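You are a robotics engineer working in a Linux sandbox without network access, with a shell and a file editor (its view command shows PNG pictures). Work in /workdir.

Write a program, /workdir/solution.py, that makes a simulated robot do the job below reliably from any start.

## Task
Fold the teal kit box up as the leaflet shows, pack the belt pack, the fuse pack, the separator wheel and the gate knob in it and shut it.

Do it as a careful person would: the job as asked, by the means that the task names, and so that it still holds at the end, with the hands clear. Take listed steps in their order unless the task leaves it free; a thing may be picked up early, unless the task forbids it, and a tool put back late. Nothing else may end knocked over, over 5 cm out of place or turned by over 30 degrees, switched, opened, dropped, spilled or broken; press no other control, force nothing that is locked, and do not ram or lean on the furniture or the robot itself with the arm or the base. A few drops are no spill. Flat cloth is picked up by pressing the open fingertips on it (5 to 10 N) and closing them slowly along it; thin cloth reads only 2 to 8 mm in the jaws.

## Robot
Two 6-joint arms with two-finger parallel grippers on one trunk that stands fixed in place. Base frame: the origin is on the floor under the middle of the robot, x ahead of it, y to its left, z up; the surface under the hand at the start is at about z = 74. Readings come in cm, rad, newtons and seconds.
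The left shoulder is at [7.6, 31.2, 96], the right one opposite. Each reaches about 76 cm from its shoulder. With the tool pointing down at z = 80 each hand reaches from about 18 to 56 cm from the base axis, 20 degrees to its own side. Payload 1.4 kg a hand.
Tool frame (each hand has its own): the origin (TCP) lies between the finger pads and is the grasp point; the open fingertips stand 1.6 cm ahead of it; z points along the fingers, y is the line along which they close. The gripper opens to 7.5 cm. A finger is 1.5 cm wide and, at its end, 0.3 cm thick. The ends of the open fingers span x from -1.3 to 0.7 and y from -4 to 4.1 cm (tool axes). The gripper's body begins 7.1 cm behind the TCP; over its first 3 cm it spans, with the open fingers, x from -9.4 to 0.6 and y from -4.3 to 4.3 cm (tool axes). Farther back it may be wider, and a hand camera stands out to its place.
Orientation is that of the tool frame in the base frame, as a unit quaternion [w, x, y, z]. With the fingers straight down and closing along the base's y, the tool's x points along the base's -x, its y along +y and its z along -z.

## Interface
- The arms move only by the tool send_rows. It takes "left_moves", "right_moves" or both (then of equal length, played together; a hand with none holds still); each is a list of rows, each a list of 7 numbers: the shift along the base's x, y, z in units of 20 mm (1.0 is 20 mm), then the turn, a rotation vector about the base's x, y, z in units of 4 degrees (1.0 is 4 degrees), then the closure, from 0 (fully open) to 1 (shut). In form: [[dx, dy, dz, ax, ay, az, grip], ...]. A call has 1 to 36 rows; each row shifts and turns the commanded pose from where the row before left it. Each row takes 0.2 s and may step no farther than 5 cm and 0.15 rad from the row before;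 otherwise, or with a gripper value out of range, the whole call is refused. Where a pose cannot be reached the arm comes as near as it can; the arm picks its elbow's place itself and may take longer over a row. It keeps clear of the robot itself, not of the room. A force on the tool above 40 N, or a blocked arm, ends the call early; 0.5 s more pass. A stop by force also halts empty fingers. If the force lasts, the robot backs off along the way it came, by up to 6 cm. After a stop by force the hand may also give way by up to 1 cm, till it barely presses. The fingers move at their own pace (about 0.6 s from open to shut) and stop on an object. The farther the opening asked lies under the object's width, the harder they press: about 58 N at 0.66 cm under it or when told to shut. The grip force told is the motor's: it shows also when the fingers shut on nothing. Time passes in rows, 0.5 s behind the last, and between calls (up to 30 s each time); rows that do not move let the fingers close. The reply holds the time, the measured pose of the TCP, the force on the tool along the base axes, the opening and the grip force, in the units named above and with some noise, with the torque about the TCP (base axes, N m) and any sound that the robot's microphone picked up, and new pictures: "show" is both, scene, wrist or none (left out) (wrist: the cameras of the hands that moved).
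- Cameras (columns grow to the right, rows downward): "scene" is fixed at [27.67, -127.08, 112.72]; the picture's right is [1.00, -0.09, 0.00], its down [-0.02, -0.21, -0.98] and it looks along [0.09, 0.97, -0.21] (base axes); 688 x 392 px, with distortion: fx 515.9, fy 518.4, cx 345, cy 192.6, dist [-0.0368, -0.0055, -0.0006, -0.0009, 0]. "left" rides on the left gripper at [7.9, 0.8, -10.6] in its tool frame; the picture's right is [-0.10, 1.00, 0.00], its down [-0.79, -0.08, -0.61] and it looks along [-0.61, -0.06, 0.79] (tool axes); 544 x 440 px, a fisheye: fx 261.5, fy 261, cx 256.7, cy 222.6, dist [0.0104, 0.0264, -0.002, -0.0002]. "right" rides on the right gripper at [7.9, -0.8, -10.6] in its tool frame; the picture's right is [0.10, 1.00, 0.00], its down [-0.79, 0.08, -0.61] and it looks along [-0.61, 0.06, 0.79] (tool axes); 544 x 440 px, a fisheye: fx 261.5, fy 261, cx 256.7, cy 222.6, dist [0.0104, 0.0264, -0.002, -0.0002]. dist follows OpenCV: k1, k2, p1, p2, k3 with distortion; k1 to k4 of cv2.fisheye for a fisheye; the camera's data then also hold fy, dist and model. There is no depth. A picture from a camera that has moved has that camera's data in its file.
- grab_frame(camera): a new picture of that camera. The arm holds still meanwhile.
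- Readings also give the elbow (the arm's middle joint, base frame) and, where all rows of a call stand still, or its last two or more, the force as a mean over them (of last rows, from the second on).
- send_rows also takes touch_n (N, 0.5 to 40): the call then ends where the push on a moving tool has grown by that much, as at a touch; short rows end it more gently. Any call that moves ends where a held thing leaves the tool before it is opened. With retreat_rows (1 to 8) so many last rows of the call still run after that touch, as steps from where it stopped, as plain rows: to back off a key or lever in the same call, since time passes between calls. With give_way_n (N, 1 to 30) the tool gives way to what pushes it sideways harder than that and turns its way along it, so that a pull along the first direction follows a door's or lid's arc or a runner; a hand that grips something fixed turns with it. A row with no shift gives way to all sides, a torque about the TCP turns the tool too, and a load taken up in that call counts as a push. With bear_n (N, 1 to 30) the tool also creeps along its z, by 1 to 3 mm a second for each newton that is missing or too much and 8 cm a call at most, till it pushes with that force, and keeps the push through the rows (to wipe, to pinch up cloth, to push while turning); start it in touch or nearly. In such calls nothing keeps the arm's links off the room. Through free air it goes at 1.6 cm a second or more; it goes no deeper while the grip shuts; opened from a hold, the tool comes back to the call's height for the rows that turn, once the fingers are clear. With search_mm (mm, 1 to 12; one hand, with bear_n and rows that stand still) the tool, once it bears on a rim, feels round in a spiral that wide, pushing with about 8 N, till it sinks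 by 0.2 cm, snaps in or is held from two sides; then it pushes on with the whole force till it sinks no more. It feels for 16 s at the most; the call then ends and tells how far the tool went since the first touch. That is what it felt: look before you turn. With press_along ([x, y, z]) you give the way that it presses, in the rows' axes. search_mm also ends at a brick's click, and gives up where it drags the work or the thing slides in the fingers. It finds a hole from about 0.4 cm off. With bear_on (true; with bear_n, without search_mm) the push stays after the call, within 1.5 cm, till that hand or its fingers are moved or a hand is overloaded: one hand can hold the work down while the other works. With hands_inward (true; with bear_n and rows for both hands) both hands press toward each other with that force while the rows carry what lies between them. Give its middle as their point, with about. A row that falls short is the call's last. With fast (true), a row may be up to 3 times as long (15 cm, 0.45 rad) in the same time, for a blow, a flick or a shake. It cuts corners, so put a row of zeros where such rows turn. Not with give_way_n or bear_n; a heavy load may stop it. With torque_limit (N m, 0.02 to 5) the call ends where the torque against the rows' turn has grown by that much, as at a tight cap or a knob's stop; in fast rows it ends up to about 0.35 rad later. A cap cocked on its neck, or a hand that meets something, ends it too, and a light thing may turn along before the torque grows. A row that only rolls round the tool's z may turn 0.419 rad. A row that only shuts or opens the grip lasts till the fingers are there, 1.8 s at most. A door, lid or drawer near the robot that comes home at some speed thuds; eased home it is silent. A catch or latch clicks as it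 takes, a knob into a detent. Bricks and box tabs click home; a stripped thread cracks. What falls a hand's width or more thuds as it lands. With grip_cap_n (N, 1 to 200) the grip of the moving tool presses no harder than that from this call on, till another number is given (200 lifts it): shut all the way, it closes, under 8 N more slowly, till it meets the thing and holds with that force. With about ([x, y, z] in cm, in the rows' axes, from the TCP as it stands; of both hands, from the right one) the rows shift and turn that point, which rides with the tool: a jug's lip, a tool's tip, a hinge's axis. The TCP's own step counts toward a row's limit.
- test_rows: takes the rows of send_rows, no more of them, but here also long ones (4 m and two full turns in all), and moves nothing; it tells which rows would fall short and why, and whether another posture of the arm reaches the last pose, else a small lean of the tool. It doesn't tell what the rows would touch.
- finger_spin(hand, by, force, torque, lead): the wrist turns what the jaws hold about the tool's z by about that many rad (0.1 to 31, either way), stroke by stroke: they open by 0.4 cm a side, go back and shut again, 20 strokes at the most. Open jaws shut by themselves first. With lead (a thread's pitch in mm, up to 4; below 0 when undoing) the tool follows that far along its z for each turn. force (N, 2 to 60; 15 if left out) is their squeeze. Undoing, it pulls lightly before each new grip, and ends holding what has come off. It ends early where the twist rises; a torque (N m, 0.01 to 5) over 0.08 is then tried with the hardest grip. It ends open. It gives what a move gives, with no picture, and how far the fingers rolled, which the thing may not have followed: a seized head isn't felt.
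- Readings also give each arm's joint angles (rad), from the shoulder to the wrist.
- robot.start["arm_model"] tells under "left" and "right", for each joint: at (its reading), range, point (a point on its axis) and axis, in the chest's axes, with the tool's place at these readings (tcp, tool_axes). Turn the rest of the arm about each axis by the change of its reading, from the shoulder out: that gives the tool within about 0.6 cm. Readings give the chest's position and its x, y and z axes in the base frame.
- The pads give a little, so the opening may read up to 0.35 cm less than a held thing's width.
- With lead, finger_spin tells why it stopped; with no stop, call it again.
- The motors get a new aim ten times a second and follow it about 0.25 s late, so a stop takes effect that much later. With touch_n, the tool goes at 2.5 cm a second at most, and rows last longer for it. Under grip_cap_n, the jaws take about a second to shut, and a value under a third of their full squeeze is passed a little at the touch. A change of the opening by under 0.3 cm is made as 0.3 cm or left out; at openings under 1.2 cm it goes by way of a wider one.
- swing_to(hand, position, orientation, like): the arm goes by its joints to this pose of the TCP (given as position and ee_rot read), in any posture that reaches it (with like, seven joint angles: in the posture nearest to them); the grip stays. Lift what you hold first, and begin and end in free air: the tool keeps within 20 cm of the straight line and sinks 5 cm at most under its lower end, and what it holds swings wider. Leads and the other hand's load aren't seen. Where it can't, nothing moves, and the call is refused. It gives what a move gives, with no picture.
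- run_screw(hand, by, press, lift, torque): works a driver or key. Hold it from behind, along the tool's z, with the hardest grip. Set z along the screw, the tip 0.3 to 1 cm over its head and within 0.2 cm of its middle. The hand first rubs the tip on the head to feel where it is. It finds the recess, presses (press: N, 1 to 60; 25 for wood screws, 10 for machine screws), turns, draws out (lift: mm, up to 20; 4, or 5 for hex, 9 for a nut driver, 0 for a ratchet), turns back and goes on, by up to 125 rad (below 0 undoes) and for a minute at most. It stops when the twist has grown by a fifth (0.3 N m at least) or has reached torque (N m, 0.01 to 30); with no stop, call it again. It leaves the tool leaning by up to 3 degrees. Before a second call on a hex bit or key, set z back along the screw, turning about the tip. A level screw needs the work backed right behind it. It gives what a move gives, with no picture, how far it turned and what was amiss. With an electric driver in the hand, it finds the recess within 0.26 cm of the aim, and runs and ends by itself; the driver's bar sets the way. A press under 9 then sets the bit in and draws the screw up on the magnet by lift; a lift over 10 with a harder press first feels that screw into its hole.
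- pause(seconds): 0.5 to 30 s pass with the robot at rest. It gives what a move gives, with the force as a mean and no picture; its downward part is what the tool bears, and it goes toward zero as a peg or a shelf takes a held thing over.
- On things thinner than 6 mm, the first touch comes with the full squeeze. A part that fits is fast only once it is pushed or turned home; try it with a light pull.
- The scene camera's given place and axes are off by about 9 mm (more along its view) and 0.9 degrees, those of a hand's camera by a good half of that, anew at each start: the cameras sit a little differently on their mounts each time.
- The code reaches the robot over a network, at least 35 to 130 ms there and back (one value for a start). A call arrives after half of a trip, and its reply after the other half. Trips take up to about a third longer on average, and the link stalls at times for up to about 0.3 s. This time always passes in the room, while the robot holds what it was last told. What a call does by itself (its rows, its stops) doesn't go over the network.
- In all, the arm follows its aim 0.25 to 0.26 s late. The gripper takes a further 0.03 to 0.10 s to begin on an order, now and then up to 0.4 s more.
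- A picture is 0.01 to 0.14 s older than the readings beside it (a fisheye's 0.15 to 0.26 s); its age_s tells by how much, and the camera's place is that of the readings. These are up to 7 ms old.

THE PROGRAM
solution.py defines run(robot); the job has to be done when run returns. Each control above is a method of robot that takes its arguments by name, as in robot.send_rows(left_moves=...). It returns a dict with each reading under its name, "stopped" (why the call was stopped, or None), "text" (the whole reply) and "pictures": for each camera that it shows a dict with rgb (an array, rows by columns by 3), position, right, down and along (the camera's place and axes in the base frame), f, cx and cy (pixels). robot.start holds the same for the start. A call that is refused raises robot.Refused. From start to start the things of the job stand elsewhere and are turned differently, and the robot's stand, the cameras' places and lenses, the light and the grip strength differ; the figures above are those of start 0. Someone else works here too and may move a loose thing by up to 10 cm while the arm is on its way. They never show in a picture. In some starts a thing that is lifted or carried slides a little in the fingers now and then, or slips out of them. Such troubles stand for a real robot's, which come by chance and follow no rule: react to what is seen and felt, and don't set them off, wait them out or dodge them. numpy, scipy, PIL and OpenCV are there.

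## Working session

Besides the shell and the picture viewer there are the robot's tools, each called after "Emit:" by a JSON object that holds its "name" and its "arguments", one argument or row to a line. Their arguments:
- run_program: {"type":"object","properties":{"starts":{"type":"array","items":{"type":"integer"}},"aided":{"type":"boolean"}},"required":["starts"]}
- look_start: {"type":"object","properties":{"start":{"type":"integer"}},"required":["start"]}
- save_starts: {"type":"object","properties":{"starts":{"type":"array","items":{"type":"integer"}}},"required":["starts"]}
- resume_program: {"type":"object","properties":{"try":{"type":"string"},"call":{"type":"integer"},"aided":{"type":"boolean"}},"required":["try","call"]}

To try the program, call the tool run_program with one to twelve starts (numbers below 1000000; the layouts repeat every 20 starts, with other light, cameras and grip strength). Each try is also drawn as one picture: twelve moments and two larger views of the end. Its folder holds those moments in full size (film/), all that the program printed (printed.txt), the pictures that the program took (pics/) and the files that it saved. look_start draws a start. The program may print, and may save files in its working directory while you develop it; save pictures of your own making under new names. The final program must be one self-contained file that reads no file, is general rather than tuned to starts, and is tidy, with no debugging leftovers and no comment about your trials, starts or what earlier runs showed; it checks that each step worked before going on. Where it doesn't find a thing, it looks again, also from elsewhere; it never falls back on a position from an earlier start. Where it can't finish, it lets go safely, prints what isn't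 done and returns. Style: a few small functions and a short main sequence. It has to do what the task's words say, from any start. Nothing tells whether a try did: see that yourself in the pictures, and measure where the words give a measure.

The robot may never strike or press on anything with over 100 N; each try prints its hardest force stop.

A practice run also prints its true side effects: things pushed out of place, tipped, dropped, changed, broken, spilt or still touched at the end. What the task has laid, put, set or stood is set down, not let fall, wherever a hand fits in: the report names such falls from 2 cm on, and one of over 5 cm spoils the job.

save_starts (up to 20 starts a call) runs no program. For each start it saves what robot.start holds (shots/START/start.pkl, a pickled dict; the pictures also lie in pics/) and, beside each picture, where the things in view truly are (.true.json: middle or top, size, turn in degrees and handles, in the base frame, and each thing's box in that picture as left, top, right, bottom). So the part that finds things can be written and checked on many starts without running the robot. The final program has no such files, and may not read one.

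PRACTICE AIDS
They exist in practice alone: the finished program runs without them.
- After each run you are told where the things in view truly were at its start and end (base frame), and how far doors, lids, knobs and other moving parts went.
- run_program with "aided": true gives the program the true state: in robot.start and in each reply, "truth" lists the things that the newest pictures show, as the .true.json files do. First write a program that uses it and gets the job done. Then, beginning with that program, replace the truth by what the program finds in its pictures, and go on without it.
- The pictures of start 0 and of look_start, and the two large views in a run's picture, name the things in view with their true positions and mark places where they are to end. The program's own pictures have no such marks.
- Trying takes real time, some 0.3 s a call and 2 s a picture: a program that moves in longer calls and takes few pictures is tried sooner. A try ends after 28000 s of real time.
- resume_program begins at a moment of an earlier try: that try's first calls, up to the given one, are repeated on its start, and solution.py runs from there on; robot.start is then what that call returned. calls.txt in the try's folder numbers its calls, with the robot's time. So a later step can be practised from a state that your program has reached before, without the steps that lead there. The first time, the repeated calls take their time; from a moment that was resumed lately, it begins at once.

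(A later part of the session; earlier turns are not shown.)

```bash
cd /workdir/dev; cat p3_rig.py p4_bench.py p5_things.py
```

```text
# ---------------------------------------------------------------- moving and looking

TIP = np.array([0.3, 0, 1.6])  # the end of the shut fingers, in the tool frame
OPEN, SHUT = 0.0, 1.0


def closure(gap):
    return float(np.clip(1 - gap / 7.5, 0, 1))


def hand_at(tip, yaw=0, lean=(0, 0)):
    """Tool pose with the fingers' end at `tip`. At yaw 0 the camera is toward -x; the wrist leans toward `lean`."""
    tilt = twist(np.r_[0, 0, 0, -lean[1], lean[0], 0])
    return shift(tip) @ tilt @ turn(Z, yaw) @ turn(Y, 180) @ shift(-TIP)


def finger_at(tip, yaw, lean, side, gap=7.5):
    """As hand_at, for the end of one open finger: the one on this side (+1 or -1) along the tool's y."""
    return hand_at(tip, yaw, lean) @ shift(0, -side * (gap / 2 + 0.15), 0)


class Rig:
    """The robot, moved in true coordinates."""

    def __init__(self, robot):
        self.robot, self.now = robot, robot.start
        self.belief = Belief(robot.start)
        self.aim = {hand: read_pose(self.now, hand) for hand in HANDS}
        self.goal = dict(self.aim)
        self.push = {hand: np.zeros(3) for hand in HANDS}
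        self.grip = {hand: closure(self.now[hand + "_grip_width"]) for hand in HANDS}
        self.adrift = set()  # the hands whose aim is only roughly known, since a move ended early
        self.clicks = 0

    @property
    def box(self):
        return self.belief.box()

    def angle(self, crease):
        return self.belief.angles()[crease]

    def pose(self, hand):
        """Where the tool truly is."""
        return self.belief.error(hand, read_joints(self.now, hand)) @ read_pose(self.now, hand)

    def tip(self, hand, side=0):
        """Where the fingers' end is, or that of the finger on one side, in the box frame."""
        return apply(inv(self.box) @ self.pose(hand), TIP + side * (self.now[hand + "_grip_width"] / 2 + 0.15) * Y)

    def rows(self, hand, poses, pushes, grips):
        """Rows of (aim, true pose, force, closure): the aim is what the arm is told for that pose and force.

        At the end of its reach the wrist leans toward the shoulder by as much as it has to.
        """
        arm, q, rows = self.belief.arms[hand], read_joints(self.now, hand), []
        for pose, push, grip in zip(poses, pushes, grips):
            tip, last = apply(pose, TIP), q
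            for lean in range(30):
                leaning, q = turn(unit(np.cross(tip - arm.points[0], Z)), lean, tip) @ pose, last
                for _ in range(2):
                    q, miss = arm.solve(inv(self.belief.error(hand, q)) @ leaning, q)
                if miss < 0.1 and q[2] > 35:
                    break
            else:
                raise Amiss(f"a place is out of the {hand} arm's reach")
            rows.append((arm.lead(q, push) @ inv(self.belief.error(hand, q)) @ leaning, leaning, push, grip))
        return rows

    def move(self, paths, speed=10, grip=None, push=None, carrying=False, **options):
        """Takes hands through lists of true poses in step, at `speed` cm/s.

        `grip` and `push` give a hand's closure and force: one for all of its poses, or one for each.
        """
        ends = {hand: [pose @ shift(TIP) for pose in [self.goal[hand], *path]] for hand, path in paths.items()}
        steps = {hand: np.array([between(a, b) for a, b in zip(way, way[1:])]) for hand, way in ends.items()}
        pushes = {hand: np.vstack([self.push[hand], np.broadcast_to((push or {}).get(hand, 0), (len(path), 3))])
                  for hand, path in paths.items()}
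        cm, deg = 0.2 * speed, min(0.6 * speed + 2, 7)
        counts = np.max([np.linalg.norm(steps[hand][:, :3], axis=1) / cm + np.linalg.norm(np.diff(pushes[hand], axis=0), axis=1) / 2.5
                         for hand in paths] + [np.linalg.norm(step[:, 3:], axis=1) / deg for step in steps.values()], 0)
        legs = [(leg, (i + 1) / n) for leg, n in enumerate(np.ceil(counts + 1e-6).astype(int)) for i in range(n)]
        rows = {}
        for hand, path in paths.items():
            poses = [moved(ends[hand][leg], t * steps[hand][leg]) @ shift(-TIP) for leg, t in legs]
            forces = [(1 - t) * pushes[hand][leg] + t * pushes[hand][leg + 1] for leg, t in legs]
            grips = np.broadcast_to((grip or {}).get(hand, self.grip[hand]), len(path))
            rows[hand] = self.rows(hand, poses, forces, [grips[leg] for leg, _ in legs])
        first = 0
        while first < len(legs):
            held = {hand: (self.aim[hand], self.goal[hand], self.push[hand], self.grip[hand]) for hand in HANDS}
            stop = self.send({hand: rows[hand][first:first + 36] for hand in rows}, **options)
            first += stop or 36
            if stop and not self.now["stopped"]:
                raise Amiss("a pose could not be reached")
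            if stop:
                harmless = "held thing left" in self.now["text"] and not carrying  # card that slid in the jaws
                held.update({hand: rows[hand][first - 1] for hand in rows})
                self.restore({hand: row for hand, row in held.items() if harmless or hand not in rows})
                if not harmless:
                    raise Amiss("a move was stopped")

    def restore(self, rows):
        """Takes hands back to the rows they were at: a stop sets all aims to where the hands are."""
        for _ in range(10):
            if not self.send({hand: [(moved(self.aim[hand], t * between(self.aim[hand], aim)), *rest) for t in np.arange(1, 9) / 8]
                              for hand, (aim, *rest) in rows.items()}):
                return
        raise Amiss("a move was stopped")

    def send(self, rows, **options):
        """Plays rows. Tells in which row it was stopped or fell short, or 0."""
        if not rows:
            return 0
        moves = {hand + "_moves": [[*(between(a[0], b[0]) / [2, 2, 2, 4, 4, 4]).tolist(), float(b[3])]
                                   for a, b in zip([[self.aim[hand]]] + way, way)] for hand, way in rows.items()}
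        self.now = self.robot.send_rows(**moves, **options)
        self.clicks += self.now["text"].count("click")
        row = re.search(r"row (\d+)", self.now["text"])
        stop = int(row[1]) if row else int(bool(self.now["stopped"]))
        for hand, way in rows.items():
            self.aim[hand], self.goal[hand], self.push[hand], self.grip[hand] = way[stop - 1]
        self.adrift.update(HANDS if stop else ())
        for hand in HANDS if self.now["stopped"] else ():
            self.aim[hand], self.goal[hand], self.push[hand] = read_pose(self.now, hand), self.pose(hand), np.zeros(3)
        return stop

    def go(self, hand, *poses, grip=None, push=(0, 0, 0), **options):
        """Takes one hand through poses, with forces, in the box frame."""
        self.move({hand: [self.box @ pose for pose in poses]}, grip=None if grip is None else {hand: grip},
                  push={hand: np.array(push) @ self.box[:3, :3].T}, **options)

    def play(self, hand, way, speed):
        """As go, for a list of (pose, closure, force)."""
        poses, grips, pushes = zip(*way)
        self.go(hand, *poses, grip=grips, push=pushes, speed=speed)

    def wait(self, seconds):
        self.now = self.robot.pause(seconds=seconds)
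        self.clicks += self.now["text"].count("click")

    def view(self, hand):
        self.wait(0.5)
        return View(hand, self.robot.grab_frame(camera=hand)["pictures"][hand], self.now)

    def look(self, hand):
        """Corrects the belief by a new picture, or else by one from a little higher."""
        self.belief.loosen(0.3, 0.7)
        if self.belief.see(self.view(hand), WIDE_SEARCH) is False:
            self.move({hand: [shift(-1.5, 1.5 * OUTWARD[hand], 3) @ self.goal[hand]]})
            if self.belief.see(self.view(hand), WIDE_SEARCH) is False:
                raise Amiss("the box is not as expected")

    def press(self, hand, pose, force):
        """Presses down at a pose that just touches, with at least so many newtons."""
        push, height = 0.4 * force, apply(pose, TIP)[2]
        for _ in range(4):
            self.go(hand, shift(0, 0, -0.2) @ pose, push=-push * Z, speed=4)
            lacking = force - self.now[hand + "_force"][2]
            if self.tip(hand)[2] < height - 1.3:
                raise Amiss("there is nothing under the fingers")
            if lacking < 1:
                break
            push += min(0.7 * lacking + 1, 6)

    def headroom(self, hand):
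        """The height at which a hand passes over the card. The right hand keeps to the box's front half."""
        _, v, z = edge_points(self.belief.angles()).T
        return max(8.5, z[(v < 0) | (hand == "left")].max() + 2.5)

    def park(self, *hands):
        """Takes hands up and out to their own sides, one after the other."""
        for hand in hands:
            s, pose = OUTWARD[hand], self.goal[hand]
            _, y, z = apply(pose, TIP)
            height = max(z, TABLE + (self.headroom(hand) if s * y < 24 else 8.5))
            up = shift(0, 0, height - z) @ pose
            rests = [hand_at((36, 30 * s, z), -50 * s, (0, 12 * s)) for z in (max(height, TABLE + 11), TABLE + 11)]
            self.move({hand: [up, shift(0, 8 * s * (s * y < 12), 0) @ up, *rests]}, speed=14)
            if hand in self.adrift:
                self.adrift.remove(hand)
                self.now = self.robot.swing_to(
                    hand=hand, position=self.aim[hand][:3, 3].tolist(), like=list(self.now[hand + "_joint angles"]),
                    orientation=np.roll(Rotation.from_matrix(self.aim[hand][:3, :3]).as_quat(), 1).tolist())
                note(self, "resync", [hand])  # dbg

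    def withdraw(self):
        """Breaks off: lets go of any card between the fingers and parks the hands, the one that holds it down last."""
        hands = sorted(HANDS, key=lambda hand: -self.push[hand][2])
        for hand in hands * 3:
            with contextlib.suppress(Amiss):
                width = self.now[hand + "_grip_width"]
                if self.grip[hand] == SHUT and 0.15 < width < 2.5:
                    self.move({hand: [self.goal[hand]] * 4}, grip={hand: closure(width + 1.5)}, grip_cap_n=200)
                if hand in hands:
                    self.park(hand)
                    hands.remove(hand)

    @contextlib.contextmanager
    def trying(self):
        """Withdraws the hands from a try that goes amiss."""
        try:
            yield
        except Amiss as why:
            print(f"Again: {why}.")
            self.withdraw()


# ---------------------------------------------------------------- the bench and the things on it

# Each thing's length, width and height, and its place in the box.
THINGS = {"belt pack": ((7.5, 4.5, 1.8), (3.6, 2.3)), "fuse pack": ((5.5, 3.5, 1.7), (-4.3, 2.6)),
          "separator wheel": ((4.4, 4.4, 1.8), (3.4, -3.5)), "gate knob": ((4.0, 4.0, 2.0), (-3.4, -3.5))}
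FINE = np.dstack(np.meshgrid(np.arange(10, 90, 0.25), np.arange(-70, 70, 0.25), indexing="ij"))
GRID = FINE[::4, ::4]  # the cells of the bench's map, 1 cm wide
# Where the left hand looks from, the right one alike: place, yaw and lean.
OVERVIEWS = [((33, 36, 96), 0, (8, 0)), ((47, 34, 94), 0, (-17, 0))]
BOX_VIEWS = [((36, 22, 94), -20, (0, 0)), ((40, 14, 90), -80, (0, 15)), ((42, 12, 88), 10, (-15, 20)),
             ((34, 14, 88), -45, (10, 20))]


def station(hand, place, yaw, lean):
    s = OUTWARD[hand]
    return hand_at((place[0], s * place[1] - 3, place[2]), s * yaw, (lean[0], s * lean[1]))


def colour_maps(belief, view, height):
    """Where a view shows which colour, on a level plane. Colours are told by how they differ from the wood's."""
    points = np.dstack([FINE, np.full(FINE.shape[:2], TABLE + height)])
    pixels = np.float32(project(view.picture, apply(inv(belief.camera(view)), points)))
    rgb = cv2.remap(view.rgb, pixels, None, cv2.INTER_LINEAR) + 4
    tint = np.log(np.dstack([rgb[..., 0] / rgb[..., 1], rgb[..., 2] / rgb[..., 1], rgb.max(-1) / view.white]))
    woody = (np.abs(tint - (0.27, -0.45, 0)) < (0.17, 0.23, 0.7)).all(-1)
    wood = np.median(np.r_[tint[woody], [(0.26, -0.4, -0.1)]], 0)
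    red, blue, light = np.moveaxis(tint - wood, -1, 0)
    warmth = (rgb[..., 0] - rgb[..., 2]) / view.white / np.exp(wood[2])
    return {"wood": (np.abs(red) < 0.11) & (np.abs(blue) < 0.14) & (light > -0.6),
            "teal": (red < -0.5) & (blue < 0.55),
            "belt pack": (red - blue > 0.3) & (blue < -0.1) & (red < 0.6),
            "fuse pack": (blue > 0.58) & (red < -0.3),
            "separator wheel": (red > 0.4) & (red + blue > 0.4),
            "gate knob": (warmth < 0.2) & (light < -0.15) & (np.abs(red + 0.13) < 0.27) & (np.abs(blue - 0.25) < 0.3)}


def sightings(belief, view):
    """The things that a view shows whole, each as (doubt, name, x, y, direction of its length)."""
    maps, eye, found = colour_maps(belief, view, 0.9), belief.camera(view)[:3, 3], []
    for name, (size, _) in THINGS.items():
        mask = cv2.morphologyEx(np.uint8(maps[name]), cv2.MORPH_CLOSE, np.ones((3, 3)))
        for contour in cv2.findContours(mask, cv2.RETR_EXTERNAL, cv2.CHAIN_APPROX_SIMPLE)[0]:
            hull = cv2.convexHull(contour)
            middle, sides, angle = cv2.minAreaRect(np.float32(FINE[hull[:, 0, 1], hull[:, 0, 0]]))
            slant = np.linalg.norm(middle - eye[:2]) / (eye[2] - TABLE)
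            excess = np.sort(sides)[::-1] + 0.25 - size[:2]
            if slant < 1.6 and -1 < excess.min() and excess.max() < 0.8 + 2 * slant:
                blob = cv2.fillConvexPoly(np.zeros_like(mask), hull, 1)
                ring = cv2.dilate(blob, np.ones((13, 13))) > cv2.dilate(blob, np.ones((7, 7)))
                alone = (maps["wood"] | maps["teal"])[ring].mean()
                if alone > 0.4 and mask[blob > 0].mean() > 0.5:
                    found.append((slant + 3 * (1 - alone), name, *middle, angle + 90 * (sides[0] < sides[1])))
    return found


def cover(points):
    """The cells within the convex hull of points."""
    cells = np.int32(np.round(points[:, :2] - GRID[0, 0]))[:, ::-1]
    return cv2.fillConvexPoly(np.zeros(GRID.shape[:2], np.uint8), cv2.convexHull(cells.copy()), 1) > 0


def box_cover(belief):
    """The cells under the box."""
    points = apply(belief.box(), edge_points(belief.angles()))
    return np.any([cover(points[EDGE_PANEL == i]) for i in range(len(PANELS))], 0)


def radius(name):
    length, width, _ = THINGS[name][0]
    return length / 2 if length == width else np.hypot(length, width) / 2


class Bench:
    """Where the bench's top is free, where the things lie, and where the box can be worked on."""

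    def __init__(self, belief, views):
        seen = sorted((found for view in views for found in sightings(belief, view)), reverse=True)
        self.places = {name: np.array(place) for _, name, *place in seen}
        top = np.any([colour_maps(belief, view, 0)["wood"][::4, ::4] for view in views], 0)
        top |= ndimage.binary_dilation(box_cover(belief))
        for name in self.places:
            top |= self.distance(name) < radius(name) + 1
        parts = ndimage.label(ndimage.binary_opening(ndimage.binary_closing(top), np.ones((3, 3))))[0]
        top = ndimage.binary_fill_holes(parts == np.bincount(parts[parts > 0]).argmax())
        x, y = GRID[:, 0, 0], GRID[0, :, 1]
        edge = x[np.argmax(top[:, np.abs(y) < 45].mean(1) > 0.75)]
        leaflet = x[np.argmax((x > 45) & ~top[:, np.abs(y + 4) < 24].all(1))]
        self.top = top & (x >= edge)[:, None]
        self.far = np.clip(leaflet - 18, 34, 37)  # the box's x for work on its far half
        self.near = min(np.clip(edge + 18, 42, 49), max(leaflet - 14.5, 39.3))  # and on its near half
        print(f"edge {edge} leaflet {leaflet} far {self.far} near {self.near}", {k[:4]: v for k, v in self.places.items()})  # dbg

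    def distance(self, name):
        return np.linalg.norm(GRID - self.places[name][:2], axis=-1)

    def route(self, belief, name, penalty):
        """A way on which a thing can slide, clear of all else, to a cell with a low penalty."""
        free = self.top & ~box_cover(belief)
        for other in set(self.places) - {name}:
            free &= self.distance(other) > radius(other)
        room = ndimage.distance_transform_edt(free) - radius(name)
        steps, toll = np.hypot(*np.mgrid[-1:2, -1:2]), 3 * np.maximum(2 - room, 0) ** 2
        total = ending = penalty + 10 * np.maximum(4 - room, 0)
        for _ in range(80):
            total = np.minimum(total, ndimage.grey_erosion(total, structure=-steps) + toll)
        cells = [np.unravel_index(self.distance(name).argmin(), total.shape)]
        while total[cells[-1]] < ending[cells[-1]]:
            i, j = cells[-1]
            di, dj = divmod((total[i - 1:i + 2, j - 1:j + 2] + steps + 99 * (steps == 0)).argmin(), 3)
            cells.append((i + di - 1, j + dj - 1))
        return [GRID[cell] for cell in cells[:0:-4][::-1]]


def survey(rig):
    """Finds the blank, calibrates both arms on it and maps the bench."""
    belief, views = rig.belief, []
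    for place in OVERVIEWS + BOX_VIEWS:
        rig.move({hand: [station(hand, *place)] for hand in HANDS}, grip=dict.fromkeys(HANDS, OPEN), speed=15)
        views += [rig.view(hand) for hand in HANDS]
    for hand in HANDS:
        belief.see_fingertips([view for view in views if view.hand == hand])
    first = next((view for view in views[5:] + views[:5] if belief.find(view, 21, 76)), None)
    if first is None:
        raise Failed("the flat box was not found")
    for view in views:
        if view is not first:
            belief.see(view, WIDE_SEARCH)
    rig.park("left", "right")
    return Bench(belief, views)


# ---------------------------------------------------------------- moving the things

SHOULDERS = {"left": np.array([6.0, 31.0]), "right": np.array([6.0, -31.0])}
GRASP = hand_at((-0.7, 0, 0.35), 0, (-10, 0))  # the tool, from the middle of a thing's underside


def hand_for(place):
    return "left" if place[1] > -4 else "right"


def easy_lean(hand, place):
    """How a hand leans to reach far out, and to keep off the robot's own body close in."""
    way = place[:2] - SHOULDERS[hand]
    return (np.interp(place[0], (20, 30), (20, 0)), 0) - np.interp(np.linalg.norm(way), (42, 54, 62, 72), (0, 20, 36, 55)) * unit(way)


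def reaching(hand, place, height):
    """A pose for the fingers' end anywhere on a hand's side of the bench."""
    s, (x, y) = OUTWARD[hand], place[:2] - SHOULDERS[hand]
    lean = easy_lean(hand, place) + (0, s * np.interp(place[0], (50, 58), (0, 10)))
    return hand_at((*place[:2], TABLE + height), np.clip(s * np.degrees(np.arctan2(y, x)) - 80, -112, -50) * s, lean)


def awkwardness(hand, places, margin):
    """By how many cm places miss lying a margin inside the patch where a hand can grasp at any yaw."""
    outside = np.maximum(np.linalg.norm(places - SHOULDERS[hand], axis=-1) - 48, 34 - places[..., 0])
    return np.maximum(outside + margin, 0)


def glance(rig, bench, hand, name):
    """Looks for a thing from where a hand is, and notes all that it sees from near. Tells whether it saw it."""
    seen = sorted(sightings(rig.belief, rig.view(hand)), reverse=True)
    bench.places.update({thing: np.array(place) for doubt, thing, *place in seen if doubt < 1.5 or thing == name})
    note_things(rig, bench, seen)  # dbg
    return any(thing == name for _, thing, *_ in seen)


def seek(rig, bench, name):
    """Looks all over the bench for a thing."""
    bench.places.pop(name, None)
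    for place in OVERVIEWS + [((30, 42, 92), -50, (5, 0)), ((44, 44, 90), 20, (-10, -10)), ((38, 14, 99), -10, (0, 0))]:
        for hand in HANDS:
            rig.move({hand: [station(hand, *place)]}, grip={hand: OPEN}, speed=14)
            found = glance(rig, bench, hand, name)
            rig.park(hand)
            if found:
                return
    raise Failed(f"the {name} was not found")


def hover(rig, bench, name, pose_at):
    """Brings a hand over a thing, and makes sure by a look from there that it is still where it was."""
    before, hand = bench.places[name], hand_for(bench.places[name])
    rig.move({hand: [shift(0, 0, 8) @ pose_at(hand, before)]}, grip={hand: OPEN}, speed=14)
    if not glance(rig, bench, hand, name):
        rig.park(hand)
        seek(rig, bench, name)
    elif np.linalg.norm((bench.places[name] - before)[:2]) < 2:
        return hand
    raise Amiss(f"the {name} is not where it was")


def slide(rig, bench, name, zone):
    """Slides a thing under the fingertips, to where it is out of a zone and easy to grasp."""
    height = THINGS[name][0][2]
    hand = hover(rig, bench, name, lambda hand, place: reaching(hand, place, height))
    margin = ndimage.distance_transform_edt(~zone) - ndimage.distance_transform_edt(zone) - radius(name)
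    way = bench.route(rig.belief, name, 50 * np.maximum(2.5 - margin, 0) + 15 * awkwardness(hand, GRID, 2.5))
    start = reaching(hand, bench.places[name], height)
    rig.move({hand: [shift(0, 0, z) @ start for z in (4, 0.8)]}, grip={hand: SHUT}, speed=6)
    rig.press(hand, inv(rig.box) @ start, 7)
    end, lead = apply(rig.pose(hand), TIP)[:2], np.zeros(2)
    grabbed = end - bench.places[name][:2]
    for place in way + way[-1:] * 3:
        if np.linalg.norm(place - end) > 0.8:
            rig.move({hand: [reaching(hand, place + lead, height - 0.3)]}, speed=5, push={hand: -3 * Z})
            end = apply(rig.pose(hand), TIP)[:2]
            lead = np.clip(lead + 0.7 * (place - end), -5, 5)
    bench.places[name][:2] = end - grabbed
    rig.move({hand: [reaching(hand, end, height + z) for z in (0, 2, 8)]}, speed=6, grip={hand: [SHUT, SHUT, OPEN]})
    glance(rig, bench, hand, name)
    rig.park(hand)


def misplaced(bench, name, zone):
    """Whether a thing lies in a zone, or where it is hard to grasp."""
    place = bench.places[name][:2]
    return awkwardness(hand_for(place), place, 0) > 0 or (zone & (bench.distance(name) < radius(name))).any()


def clear(rig, bench, zone):
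    """Slides the things out of a zone and within easy reach, the outermost first."""
    for _ in range(10):
        names = [name for name in bench.places if misplaced(bench, name, zone)]
        if not names:
            return
        with rig.trying():
            slide(rig, bench, max(names, key=lambda name: abs(bench.places[name][1])), zone)
    raise Failed("the things could not be got out of the way")


def grasp_pose(hand, name, place):
    """The tool's pose for grasping a thing across its width."""
    length, width, _ = THINGS[name][0]
    way = place[:2] - SHOULDERS[hand]
    handy = np.degrees(np.arctan2(way[1], way[0])) - 15 * OUTWARD[hand]
    yaw = handy if length == width else handy + (place[2] - handy + 90) % 180 - 90
    return shift(*place[:2], TABLE) @ turn(Z, yaw) @ GRASP


def pick(rig, bench, name):
    """Grasps a thing and lifts it a little. Gives the hand that has it."""
    hand = hover(rig, bench, name, lambda hand, place: grasp_pose(hand, name, place))
    pose = grasp_pose(hand, name, bench.places[name])
    rig.move({hand: [shift(0, 0, 3) @ pose]}, speed=6)
    lag = between(rig.pose(hand), rig.goal[hand])[:3].clip(-0.7, 0.7)
    rig.move({hand: [shift(lag) @ pose]}, speed=4)
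    rig.move({hand: [shift(lag) @ pose]}, grip={hand: SHUT}, grip_cap_n=35)
    note(rig, f"grasp {rig.now[hand + '_grip_width']}", [hand])  # dbg
    carry(rig, hand, name, [shift(0, 0, 1.8) @ pose], 4)
    return hand


def holds(rig, hand, name):
    return rig.grip[hand] == SHUT and abs(rig.now[hand + "_grip_width"] - THINGS[name][0][1]) < 0.9


def carry(rig, hand, name, poses, speed):
    """Moves a hand that holds a thing, and makes sure that it still does."""
    rig.move({hand: poses}, speed=speed, carrying=True)
    if not holds(rig, hand, name):
        raise Amiss(f"the {name} is not in the fingers")


def set_down(rig, hand, name, pose):
    """Lowers a thing from above a pose of the hand till it rests, and lets go of it."""
    def at(height):
        return shift(0, 0, height) @ pose

    carry(rig, hand, name, [at(7), at(1)], 5)
    rig.move({hand: [at(-0.3)]}, speed=2, push={hand: -2 * Z})
    note(rig, f"set {rig.now[hand + '_grip_width']}", [hand])  # dbg
    rig.move({hand: [at(0)] * 4}, grip={hand: closure(THINGS[name][0][1] + 1.2)}, grip_cap_n=200)
    rig.move({hand: [at(3), at(9)]}, speed=6)
    rig.move({hand: [at(11)]}, grip={hand: OPEN})


def is_packed(rig, bench, name):
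    """Whether a thing was last seen inside the box."""
    return name in bench.places and (np.abs(apply(inv(rig.box), (*bench.places[name][:2], TABLE))[:2] - (0, 1)) < (8.5, 8)).all()


def free_spot(rig, bench, name, yaw):
    """A thing's own place in the box or, if another one has fallen there, the nearest place with room for it."""
    (length, width, _), own = THINGS[name]
    spots = np.array([own, *itertools.product(np.linspace(-4.3, 3.6, 17), np.linspace(-3.5, 2.6, 13))])
    room, half = np.full(len(spots), 0.2), np.roll((length / 2, width / 2 + 0.7), yaw // 90)
    cube = np.array(list(itertools.product(np.linspace(-0.5, 0.5, 5), repeat=3)))
    for other in set(THINGS) - {name}:
        if is_packed(rig, bench, other):
            x, y, direction = bench.places[other]
            body = apply(inv(rig.box) @ shift(x, y, TABLE) @ turn(Z, direction), cube * THINGS[other][0])[:, :2]
            room = np.minimum(room, (np.abs(body - spots[:, None]) - half).max(-1).min(1))
    return spots[np.argmax(room - 0.02 * np.linalg.norm(spots - own, axis=1))]


def put_in(rig, bench, hand, name):
    """Carries a thing over the front wall or the lid, and sets it down in the box."""
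    length, width, _ = THINGS[name][0]
    yaw = 90 * (hand == "right" and length == width)
    held, place = turn(Z, yaw) @ GRASP, free_spot(rig, bench, name, yaw)
    way = [shift(place[0], -15, z) @ held for z in (2.5, 7.5)]
    if hand == "left":
        card = edge_points(rig.belief.angles())
        brink = card[card[:, 2] > 9, 1].min(initial=20) - 5.5
        way = [shift(0, 33, 2.5) @ held] + [shift(0, v, rig.headroom(hand)) @ turn(Y, -15) @ held for v in (30, brink)]
    carry(rig, hand, name, [rig.box @ pose for pose in [*way, shift(*place, 7.5) @ held]], 10)
    rig.look(hand)
    set_down(rig, hand, name, rig.box @ shift(*place, CARD) @ held)
    if not glance(rig, bench, hand, name):
        del bench.places[name]
    rig.move({hand: [rig.box @ pose for pose in way[:0:-1]]}, speed=14)
    rig.park(hand)


def pack(rig, bench, name):
    """Gets a thing into the box. After a mishap it goes back on the bench, if it is still held, and the box is looked at."""
    for _ in range(8):
        if name not in bench.places:
            seek(rig, bench, name)
        if is_packed(rig, bench, name):
            return
        before, zone = bench.places[name], ndimage.binary_dilation(box_cover(rig.belief), iterations=5)
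        with rig.trying():
            if misplaced(bench, name, zone):
                slide(rig, bench, name, zone)
            else:
                put_in(rig, bench, pick(rig, bench, name), name)
            continue
        for hand in HANDS:
            if holds(rig, hand, name):
                with rig.trying():
                    set_down(rig, hand, name, grasp_pose(hand, name, before))
                    rig.park(hand)
        inspect_lid(rig)
    raise Failed(f"the {name} could not be packed")
```

```bash
cd /workdir/dev; cat p6_fold.py
```

```text
# ---------------------------------------------------------------- folding

FRONT = ("front", "rim", "inner")
FRONT_STATES = [(90, 90, 90)] + [(front, *rest) for front in (0, 10, 25, 40, 52, 64)
                                 for rest in ((0, 0), (14, 3), (26, 3), (40, 10), (45, 35), (52, 60))]


def repeat(rig, done, work, check, failure):
    """Works at a step, and again for as long as the check shows that it is not done."""
    if failure in rig.robot.skip and "the back wall" not in failure: return  # dbg
    for attempt in range(6):
        if done():
            rig.robot.skip.add(failure)  # dbg
            return
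        with rig.trying():
            work(attempt)
        with rig.trying():
            check()
        mark(rig, None, failure.split(" does")[0].split(" do ")[0][4:].replace(" ", "_") + "_" * attempt)  # dbg
    if not done():
        raise Failed(failure)


def enter(rig, hand, pose, grip):
    """Brings a hand from its own side to above a pose, and has a look from there."""
    up = shift(0, 0, rig.headroom(hand) - apply(pose, TIP)[2]) @ pose
    rig.go(hand, shift(0, 8 * OUTWARD[hand], 0) @ up, up, grip=grip, speed=14)
    rig.look(hand)


def hold(rig, hand, pose, force, brace=0 * Z):
    """Holds the card down with the shut fingers, and braces it sideways against the other hand."""
    enter(rig, hand, pose, SHUT)
    rig.go(hand, shift(0, 0, 0.8) @ pose)
    rig.press(hand, pose, force)
    rig.go(hand, shift(0, 0, -0.2) @ pose, push=rig.push[hand] + brace, speed=3)


def inspect(rig, hand, point, questions, height=14, yaw=0):
    """Measures the box's place and the angles of some creases, from above a point of it."""
    for further in 0, 4, 8:
        target = apply(rig.box, (point[0], point[1] + further * OUTWARD[hand], 0))
        way = target[:2] - SHOULDERS[hand]
        lean = -np.interp(np.linalg.norm(way) + height + further, (46, 78), (0, 35)) * unit(way)
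        above = hand_at(target, yaw - 4 * further * OUTWARD[hand], lean) @ shift(-3, 0, -height - further)
        rig.move({hand: [shift(max(0, 32 - above[0, 3]), 0, 0) @ above]}, grip={hand: OPEN}, speed=14)
        rig.belief.loosen(1, 2)
        if rig.belief.measure(rig.view(hand), questions):
            compare(rig, "seen")  # dbg
            return rig.park(hand)
    raise Failed("the box does not look as it should")


def drag(rig, goal):
    """Slides the box along the bench under both hands, set as far apart as the flat panels let them."""
    spots = 27, -16 if max(map(rig.angle, FRONT)) < 12 else -2.5

    def pads(place, height):
        left, right = apply(box_at(*place), [(0, v, height) for v in spots])
        return {"left": hand_at(left, -45, easy_lean("left", left) + (0, 15)),
                "right": hand_at(right, 25, easy_lean("right", right) + (0, -12))}

    def tips():
        return np.array([apply(rig.pose(hand), TIP)[:2] @ (1, 1j) for hand in HANDS])

    rig.move({hand: [pose] for hand, pose in pads(rig.belief.place, rig.headroom("left")).items()}, grip=dict.fromkeys(HANDS, SHUT), speed=14)
    for hand in HANDS:
        rig.look(hand)
    aim = place = rig.belief.place
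    rig.move({hand: [pose] for hand, pose in pads(place, 1).items()})
    for hand, pose in pads(place, CARD).items():
        rig.press(hand, inv(rig.box) @ pose, 8)
    held = (tips() - place[:2] @ (1, 1j)) / np.exp(1j * np.radians(place[2]))
    for _ in range(3):
        way = np.linspace(aim, aim + goal - place, 4)[1:]
        rig.move({hand: [pads(p, CARD - 0.3)[hand] for p in way] for hand in HANDS}, speed=5, push=dict(rig.push))
        angle = np.angle(np.diff(tips()) / np.diff(held))[0]
        middle = tips().mean() - held.mean() * np.exp(1j * angle)
        aim, place = way[-1], np.array([middle.real, middle.imag, np.degrees(angle)])
        if np.abs((goal - place) / (0.5, 0.7, 2)).max() < 1:
            break
    rig.belief.x[BOX_PART] = place
    rig.move({hand: [shift(0, 0, z) @ rig.pose(hand) for z in (1, 10)] for hand in HANDS})
    rig.belief.loosen(2, 5)
    for hand in HANDS:
        rig.look(hand)
    compare(rig, "dragged")  # dbg
    rig.park(*HANDS)


def haul(rig, goal):
    """Slides the box along the bench by its locked front wall."""
    grasp = hand_at((-0.8, -7.83, 4.2), 0, (-6, 0))
    enter(rig, "right", grasp, 0.5)
    rig.go("right", grasp, speed=5)
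    rig.go("right", grasp, grip=SHUT, grip_cap_n=20)
    note(rig, f"wall {rig.now['right_grip_width']}", ["right"])  # dbg
    rig.move({"right": [box_at(*place) @ grasp for place in np.linspace(rig.belief.place, goal, 4)]}, speed=3)
    rig.belief.x[BOX_PART] = goal
    rig.go("right", *[grasp] * 4, grip=0.5, grip_cap_n=200)
    rig.go("right", shift(0, 0, 6) @ grasp, speed=6)
    rig.belief.loosen(1, 3)
    rig.look("right")
    compare(rig, "hauled")  # dbg
    rig.park("right")


def bring_box(rig, bench, x, y, yaw=0):
    """Gets the box to a place, with nothing in the way of the work."""
    goal = np.array([x, y, yaw])
    for attempt in range(4):
        way = (goal - rig.belief.place) / (1.2, 2, 4.5)
        if np.abs(way).max() < 1 + 0.2 * attempt:
            return
        zone = (np.abs(GRID - ((bench.far + bench.near) / 2, -1)) < ((bench.near - bench.far) / 2 + 17, 32)).all(-1)
        for place in np.linspace(rig.belief.place, goal, 6):
            zone |= cover(apply(box_at(*place), edge_points(rig.belief.angles(), -1)))
        clear(rig, bench, zone)
        if rig.angle("front") > 80:
            haul(rig, goal)
        else:
            drag(rig, goal + way.clip(-1, 1) * (0.6, 0.6, 2))  # the hands fall a little short


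class Flap:
    """A panel beside a flat one, as a hand works on it."""

    def __init__(self, hand, spot, out, length, lean, aside=0):
        """`spot` is on the crease and `out` points across it; the wrist leans outward and aside."""
        self.hand, self.length, self.lean, self.aside = hand, length, lean, aside
        self.spot, self.out = np.r_[spot, 0.0], np.r_[out, 0.0]
        self.yaw = -90 * OUTWARD[hand] * abs(out[0])
        self.side = int(np.sign(hand_at((0, 0, 0), self.yaw)[:3, 1] @ self.out))

    def at(self, x, z, gap=7.5, lean=0):
        """The outer finger's end x outside the crease and z above it."""
        lean = self.aside * OUTWARD[self.hand] * Y + (self.lean + lean) * self.out
        return finger_at(self.spot + x * self.out + z * Z, self.yaw, lean[:2], self.side, gap)

    def finger(self, rig):
        """Where the outer finger's end is: how far outside the crease, and how far above it."""
        tip = rig.tip(self.hand, self.side) - self.spot
        return np.array([tip @ self.out, tip[2]])

    def lift(self, rig):
        """Leans a fingertip on the flat panel's edge and draws it up by friction, so that it stays ajar."""
        hand, length = self.hand, self.length
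        rig.go(hand, self.at(length + 1, 0.8), grip=OPEN)
        rig.press(hand, self.at(length + 1, -CARD), 11)
        note(rig, "down", [hand], side=self.side)  # dbg
        rise = np.clip(self.finger(rig)[1] + 0.35, -0.4, 0.5)

        def edge(angle, off=0):  # the finger has to slant like a ramp, or the edge creeps off its end
            return self.at(*polar(length, angle) + (off, rise if angle else -CARD - 0.2), lean=10 - self.lean)

        for up in rig.push[hand][2] + 1.5 * np.arange(10):  # eases off till the finger slides along the bench to the edge
            rig.go(hand, self.at(length, -CARD - 0.2), push=up * Z - 7 * self.out, speed=3)
            if self.finger(rig)[0] < length:
                break
        note(rig, f"slid {up:.0f}", [hand], side=self.side)  # dbg
        rig.go(hand, edge(0), push=(up - 6) * Z - 7 * self.out, speed=1.5)
        rig.go(hand, edge(9), push=-10 * self.out, speed=1)
        note(rig, "edge", [hand], side=self.side)  # dbg
        off = self.finger(rig)[0] - length
        if abs(off) < 1.5:
            rig.go(hand, edge(22, off), push=-9.5 * self.out, speed=0.7)
            rig.go(hand, edge(35, off), edge(48, off), push=-9 * self.out, speed=2)
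            note(rig, "lifted", [hand], side=self.side)  # dbg
        if abs(off) >= 1.5 or self.finger(rig)[0] < polar(length, 48)[0] + off - 2.2:
            raise Amiss("the finger slipped off the card's edge")
        rig.go(hand, edge(35, off), self.at(length + 1 + off, 2.2), speed=4)

    def stand(self, rig):
        """Pushes the panel from ajar to nearly upright."""
        length = self.length
        rig.go(self.hand, self.at(length + 1, 2.2), self.at(length + 0.9, 0.1), grip=OPEN, push=[0 * Z, -2 * Z], speed=5)
        rig.go(self.hand, *[self.at(*polar(length, a) - (0, 1.1)) for a in (17, 30, 45, 60, 70)], push=-4 * self.out, speed=4)

    def bend(self, rig, angle):
        """Pushes the panel on over to `angle`, holds it there a while and lets it spring back."""
        hand, length, height = self.hand, self.length, self.length - 2
        rig.go(hand, self.at(0.8, height, 6, 4), self.at(0, height, 4.5, 8), grip=[0.2, 0.4], push=-4 * self.out, speed=4)
        x = height / np.tan(np.radians(115))
        for push in 2, 4, 6, 8:
            rig.go(hand, self.at(x, height, 3, 10), grip=0.6, push=-push * self.out, speed=4)
            note(rig, "over", [hand], side=self.side, cam=hand)  # dbg
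            if self.finger(rig)[0] < x + 0.5:
                break
        rig.go(hand, self.at(*polar(length - 1.7, 135), 3, 10), push=-0.55 * push * self.out - 3 * Z, speed=4)
        for more in range(-8, 15, 2):  # the finger has to push down now, or it would slide off the edge
            rig.go(hand, self.at(*polar(length - 1.7, angle + more), 3, 10), speed=2,
                   push=-0.3 * push * self.out - (6.5 + more / 4) * Z)
            if np.angle(self.finger(rig) @ (1, 1j), deg=True) % 360 > angle - 5:
                break
        note(rig, f"down {more}", [hand], side=self.side, cam=hand)  # dbg
        rig.wait(8)
        note(rig, "bent", [hand], side=self.side, cam=hand)  # dbg
        rig.go(hand, self.at(x, height, 3, 10), self.at(0, height, 4, 5), self.at(2, height, 5), self.at(2, length + 1.5, 5),
               grip=[0.6, closure(4), closure(5), closure(5)], speed=5)


# For each side wall: how it is worked on, and how the other hand holds the card.
SIDES = {
    "far side": (Flap("right", (9.65, -1), (1, 0), 5.5, 9, 22), hand_at((-1.5, 3, CARD), -110, (-20, 22))),
    "near side": (Flap("left", (-9.65, 1), (-1, 0), 5.5, 6, 23), hand_at((3, -5, CARD), 45, (0, -38))),
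}
# For each ear: the hand that sweeps it, and its first and last yaw and lean. It leans away from the ear, to push low.
EARS = {
    "near back ear": ("left", (54, -8, 18), (50, 16, 18)),
    "near front ear": ("right", (-82, -8, -18), (-72, 16, -18)),
    "far back ear": ("left", (78, 2, 25), (66, -20, 18)),
    "far front ear": ("right", (-88, 7, -20), (-88, -16, -18)),
}


def fold_side(rig, crease, attempt):
    flap, holder = SIDES[crease]
    for hand in "right", "left":
        if hand == flap.hand:
            enter(rig, hand, flap.at(flap.length + 1, 0), OPEN)
        else:
            hold(rig, hand, holder, 24, 5 * flap.out)
    if rig.angle(crease) < 14:
        flap.lift(rig)
    flap.stand(rig)
    flap.bend(rig, 149 + (rig.angle(crease) > 62) * (3 + 2 * attempt))
    for ear in hanging_on([crease])[1:]:  # the flat panels bend a side's ears outward as it goes over
        rig.belief.expect(ear, -22, 10)
    rig.park("left", "right")


def fold_ear(rig, crease, attempt):
    """Sweeps an ear round its upright crease, from outside to well past square."""
    s, e = (1 if "far" in crease else -1), (1 if "back" in crease else -1)
    hand, first, last = EARS[crease]

    def at(angle, reach=4.6, z=1.0):
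        beyond, inside = polar(reach, angle)
        yaw, *lean = first + np.subtract(last, first) * np.interp(angle, (-50, -20, 30, 150), (0.35, 0, 0, 1))
        return hand_at((s * (9.65 - inside), e * (7.8 + beyond), z), yaw, lean)

    def push(angle):
        beyond, inside = polar(1.3 * (angle > 0), angle + 90)
        return -s * inside, e * beyond, 0

    hold(rig, OTHER[hand], hand_at((0, -16, CARD), 20, (0, -15)) if e > 0 else hand_at((0, 21, CARD), -20, (0, 15)), 14)
    out = 3.4 - polar(5.95, min(rig.angle(crease), 0))[1]
    start, angles = at(-np.degrees(np.arctan2(out, 3)), np.hypot(out, 3), 1.5), np.linspace(-20, 166, 13)
    enter(rig, hand, start, SHUT)
    rig.go(hand, start, speed=6)
    rig.go(hand, *map(at, angles), push=list(map(push, angles)), speed=4)
    note(rig, "ear", [hand], cam=hand)  # dbg
    rig.go(hand, *map(at, (145, 125, 105, 85, 65)), at(65, z=8), speed=6)
    rig.park(hand, OTHER[hand])


def stand_sides(rig):
    """Pushes the side walls upright: folding the ears leaves them leaning outward."""
    def at(s, out, z):
        return hand_at((s * (9.65 + out), -7, z), 90, (0, -25))

    enter(rig, "right", at(1, 3, 0), SHUT)
    for s in 1, -1:
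        rig.go("right", at(s, 3, rig.headroom("right")), at(s, 3, 3.5))
        rig.go("right", at(s, 1.2, 3.5), at(s, 0.3, 3.5), push=[0 * X, -4 * s * X], speed=4)
        rig.wait(2)
        note(rig, "nudge", ["right"], cam="right")  # dbg
        rig.go("right", at(s, 0.8, 3.5), at(s, 2, 3.5), at(s, 2, rig.headroom("right")), speed=4)
        rig.belief.expect("far side" if s > 0 else "near side", 88, 3)


def astride(x, z, outer, lean=15, push=(0, 0)):
    """The inner finger's end x outside the front crease and z above it, the other one at least `outer` outside it."""
    gap = min(max(0, outer - x - 0.3) / np.cos(np.radians(lean)), 7.5)
    return finger_at((0, -8.17 - x, z), 0, (0, -lean), 1, gap), closure(gap), (0, -push[0], push[1])


def pinching(gap, z, up=0):
    """The jaws across the front wall, with the inner wall between them."""
    return hand_at((-0.8, -8.4 + gap / 2, z), 0, (-6, 0)), closure(gap), (0, 0, up)


def raise_front(rig):
    """Pushes the front wall up from flat, and the inner wall over till it is level."""
    rim = Flap("right", (0, -13.66), (0, -1), 5.94, 12)
    enter(rig, "right", rim.at(7, 0), OPEN)
    if edge_points(rig.belief.angles())[EDGE_PANEL == list(PANELS).index("inner"), 2].max() < 1.3:
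        rim.lift(rig)
    rig.go("right", rim.at(7.5, 6), speed=6)
    rig.play("right", [astride(13.5, 6, 0), astride(13, 0.2, 0)], 6)
    rig.play("right", [astride(11.3, 0.2, 0, push=(-3, 0))]
             + [astride(*polar(11.43, a) + (0.3, -1.8 - a / 150), 0.7, push=(-3, 0)) for a in (20, 35, 50, 65, 80, 90)], 4)
    note(rig, "up", ["right"], side=1, cam="left")  # dbg
    rig.play("right", [astride(*polar(2.4 + a / 100, a) + (0, 5.6), 2, push=polar(3, a + 90)) for a in range(105, 181, 15)], 3)


def raise_bent_front(rig):
    """Pushes the front wall up with the outer finger, after a try that has left the inner wall bent over."""
    def outer(x, z):
        return finger_at((0, -8.17 - x, z), 0, (0, -30), -1), OPEN, (0, 0, 0)

    x, z = polar(4.4, rig.angle("front")) + (2, -0.7)
    enter(rig, "right", outer(x, 0)[0], OPEN)
    arc = [polar(4.4, a) + (0.4, -0.5) for a in np.linspace(rig.angle("front") + 5, 90, 5)]
    rig.play("right", [outer(x, max(z, 0.3)), *[outer(*point) for point in arc], astride(-3.4, 6.5, 0.5)], 3)


def roll_front(rig):
    """Raises the front wall and rolls the inner wall over the ears, till the fingers stand astride both."""
    fresh = rig.angle("rim") + rig.angle("inner") < 65
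    stand_sides(rig)
    if fresh:
        raise_front(rig)
    else:
        raise_bent_front(rig)
    note(rig, "over", ["right"], side=1, cam="left")  # dbg
    rig.play("right", [astride(*polar(3.4, a) + (-0.68, 5.49) - polar(0.3, a + 90), 0.7 + fresh * slack, lean, (0, -4))
                       for a, slack, lean in ((195, 0.8, 15), (210, 0.4, 11), (225, 0, 7.5))]
             + [pinching(3.3, 2), pinching(3.2, 1.3)], 2)
    note(rig, "low", ["right"], side=1, cam="left")  # dbg


def stroke_front(rig):
    """Pinches the inner wall to the front wall and strokes it down, till its tabs click into their slots."""
    if rig.tip("right", 1)[1] < -6.6 or rig.tip("right")[2] > 2.8:
        raise Amiss("the inner wall did not go down")
    for gap, z in (2.6, 1.3), (2.2, 1.5), (1.8, 1.8):
        rig.play("right", [pinching(gap, z, 2)] * 2, 1)
    for _ in range(3):
        for gap, z in (1.4, 2.2), (0.9, 2.8):
            rig.play("right", [pinching(gap, z, 2)] * 2, 1)
        note(rig, f"pinch {rig.now['right_grip_width']}", ["right"], side=1, cam="left")  # dbg
        rig.go("right", *[pinching(0.9, 2.8)[0]] * 6, grip=SHUT, grip_cap_n=10)
        rig.play("right", [(pinching(0.9, z)[0], SHUT, -push * Z) for z, push in ((2.4, 4), (2, 7), (1.6, 9), (1.2, 11))], 1)
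        note(rig, f"stroked {rig.now['right_grip_width']} {rig.now['right_finger_force']}", ["right"], side=1, cam="left")  # dbg
        rig.go("right", *[pinching(0.9, 0.7)[0]] * 5, push=-4 * Z, grip=closure(1.5), grip_cap_n=200)
        if rig.clicks:
            break
    rig.go("right", *[pinching(1, z)[0] for z in (1.2, 1.2, 8)], grip=0.6, speed=5)
    note(rig, f"released", ["right"], side=1, cam="left")  # dbg


def seat_tabs(rig):
    """Presses on the inner edge of the front wall's top, here and there, till the tabs click home."""
    enter(rig, "right", hand_at((-5, -7.7, 0), 90), SHUT)
    for v in -7.75, -8.15:
        for u in -5, 5:
            pose = hand_at((u, v, 5.8), 90)
            rig.go("right", shift(0, 0, 2.5) @ pose, shift(0, 0, 0.5) @ pose, speed=5)
            rig.press("right", pose, 28 if v < -8 else 20)
            note(rig, f"seat {rig.clicks}", ["right"], cam="right")  # dbg
            rig.go("right", pose, shift(0, 0, 2.5) @ pose, speed=4)
        if rig.clicks:
            break
    rig.park("right")


def lock_front(rig, bench):
    """Folds the double front wall and locks it."""
    def check():
        inspect(rig, "right", (0, -6), [(FRONT, FRONT_STATES)])

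    def work(_):
        bring_box(rig, bench, bench.far, -9)
        hold(rig, "left", hand_at((-0.3, 4.6, CARD), 55, (-5, 27)), 22)
        rig.clicks = 0
        if rig.angle("front") < 80:
            roll_front(rig)
        else:
            enter(rig, "right", *pinching(3.2, 1.3)[:2])
            rig.play("right", [pinching(3.2, 1.3)], 5)
        stroke_front(rig)
        rig.park("right", "left")
        check()
        mark(rig, None, "rolled")  # dbg
        if rig.angle("front") > 80:
            seat_tabs(rig)

    repeat(rig, lambda: rig.angle("front") > 80 and rig.clicks, work, check, "the front wall does not lock")
    for crease in *FRONT, "near front ear", "far front ear":
        rig.belief.expect(crease, 90, 0.5)


def fold(rig, bench, crease, place, wanted):
    """Folds a crease, with the box at a place that suits it, so that it stays between two angles."""
    middle = np.mean(PANELS[crease][3], 0).clip((-9.5, -6), (9.5, 28))

    def work(attempt):
        bring_box(rig, bench, *place)
        (fold_side if crease in SIDES else fold_ear)(rig, crease, attempt)

    def check():
        inspect(rig, "left" if middle[1] > 3 else "right", middle, [([crease], np.c_[-66 * (crease in EARS):125:6])])

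    repeat(rig, lambda: wanted[0] < rig.angle(crease) < wanted[1], work, check, f"the {crease} does not stay folded")
```

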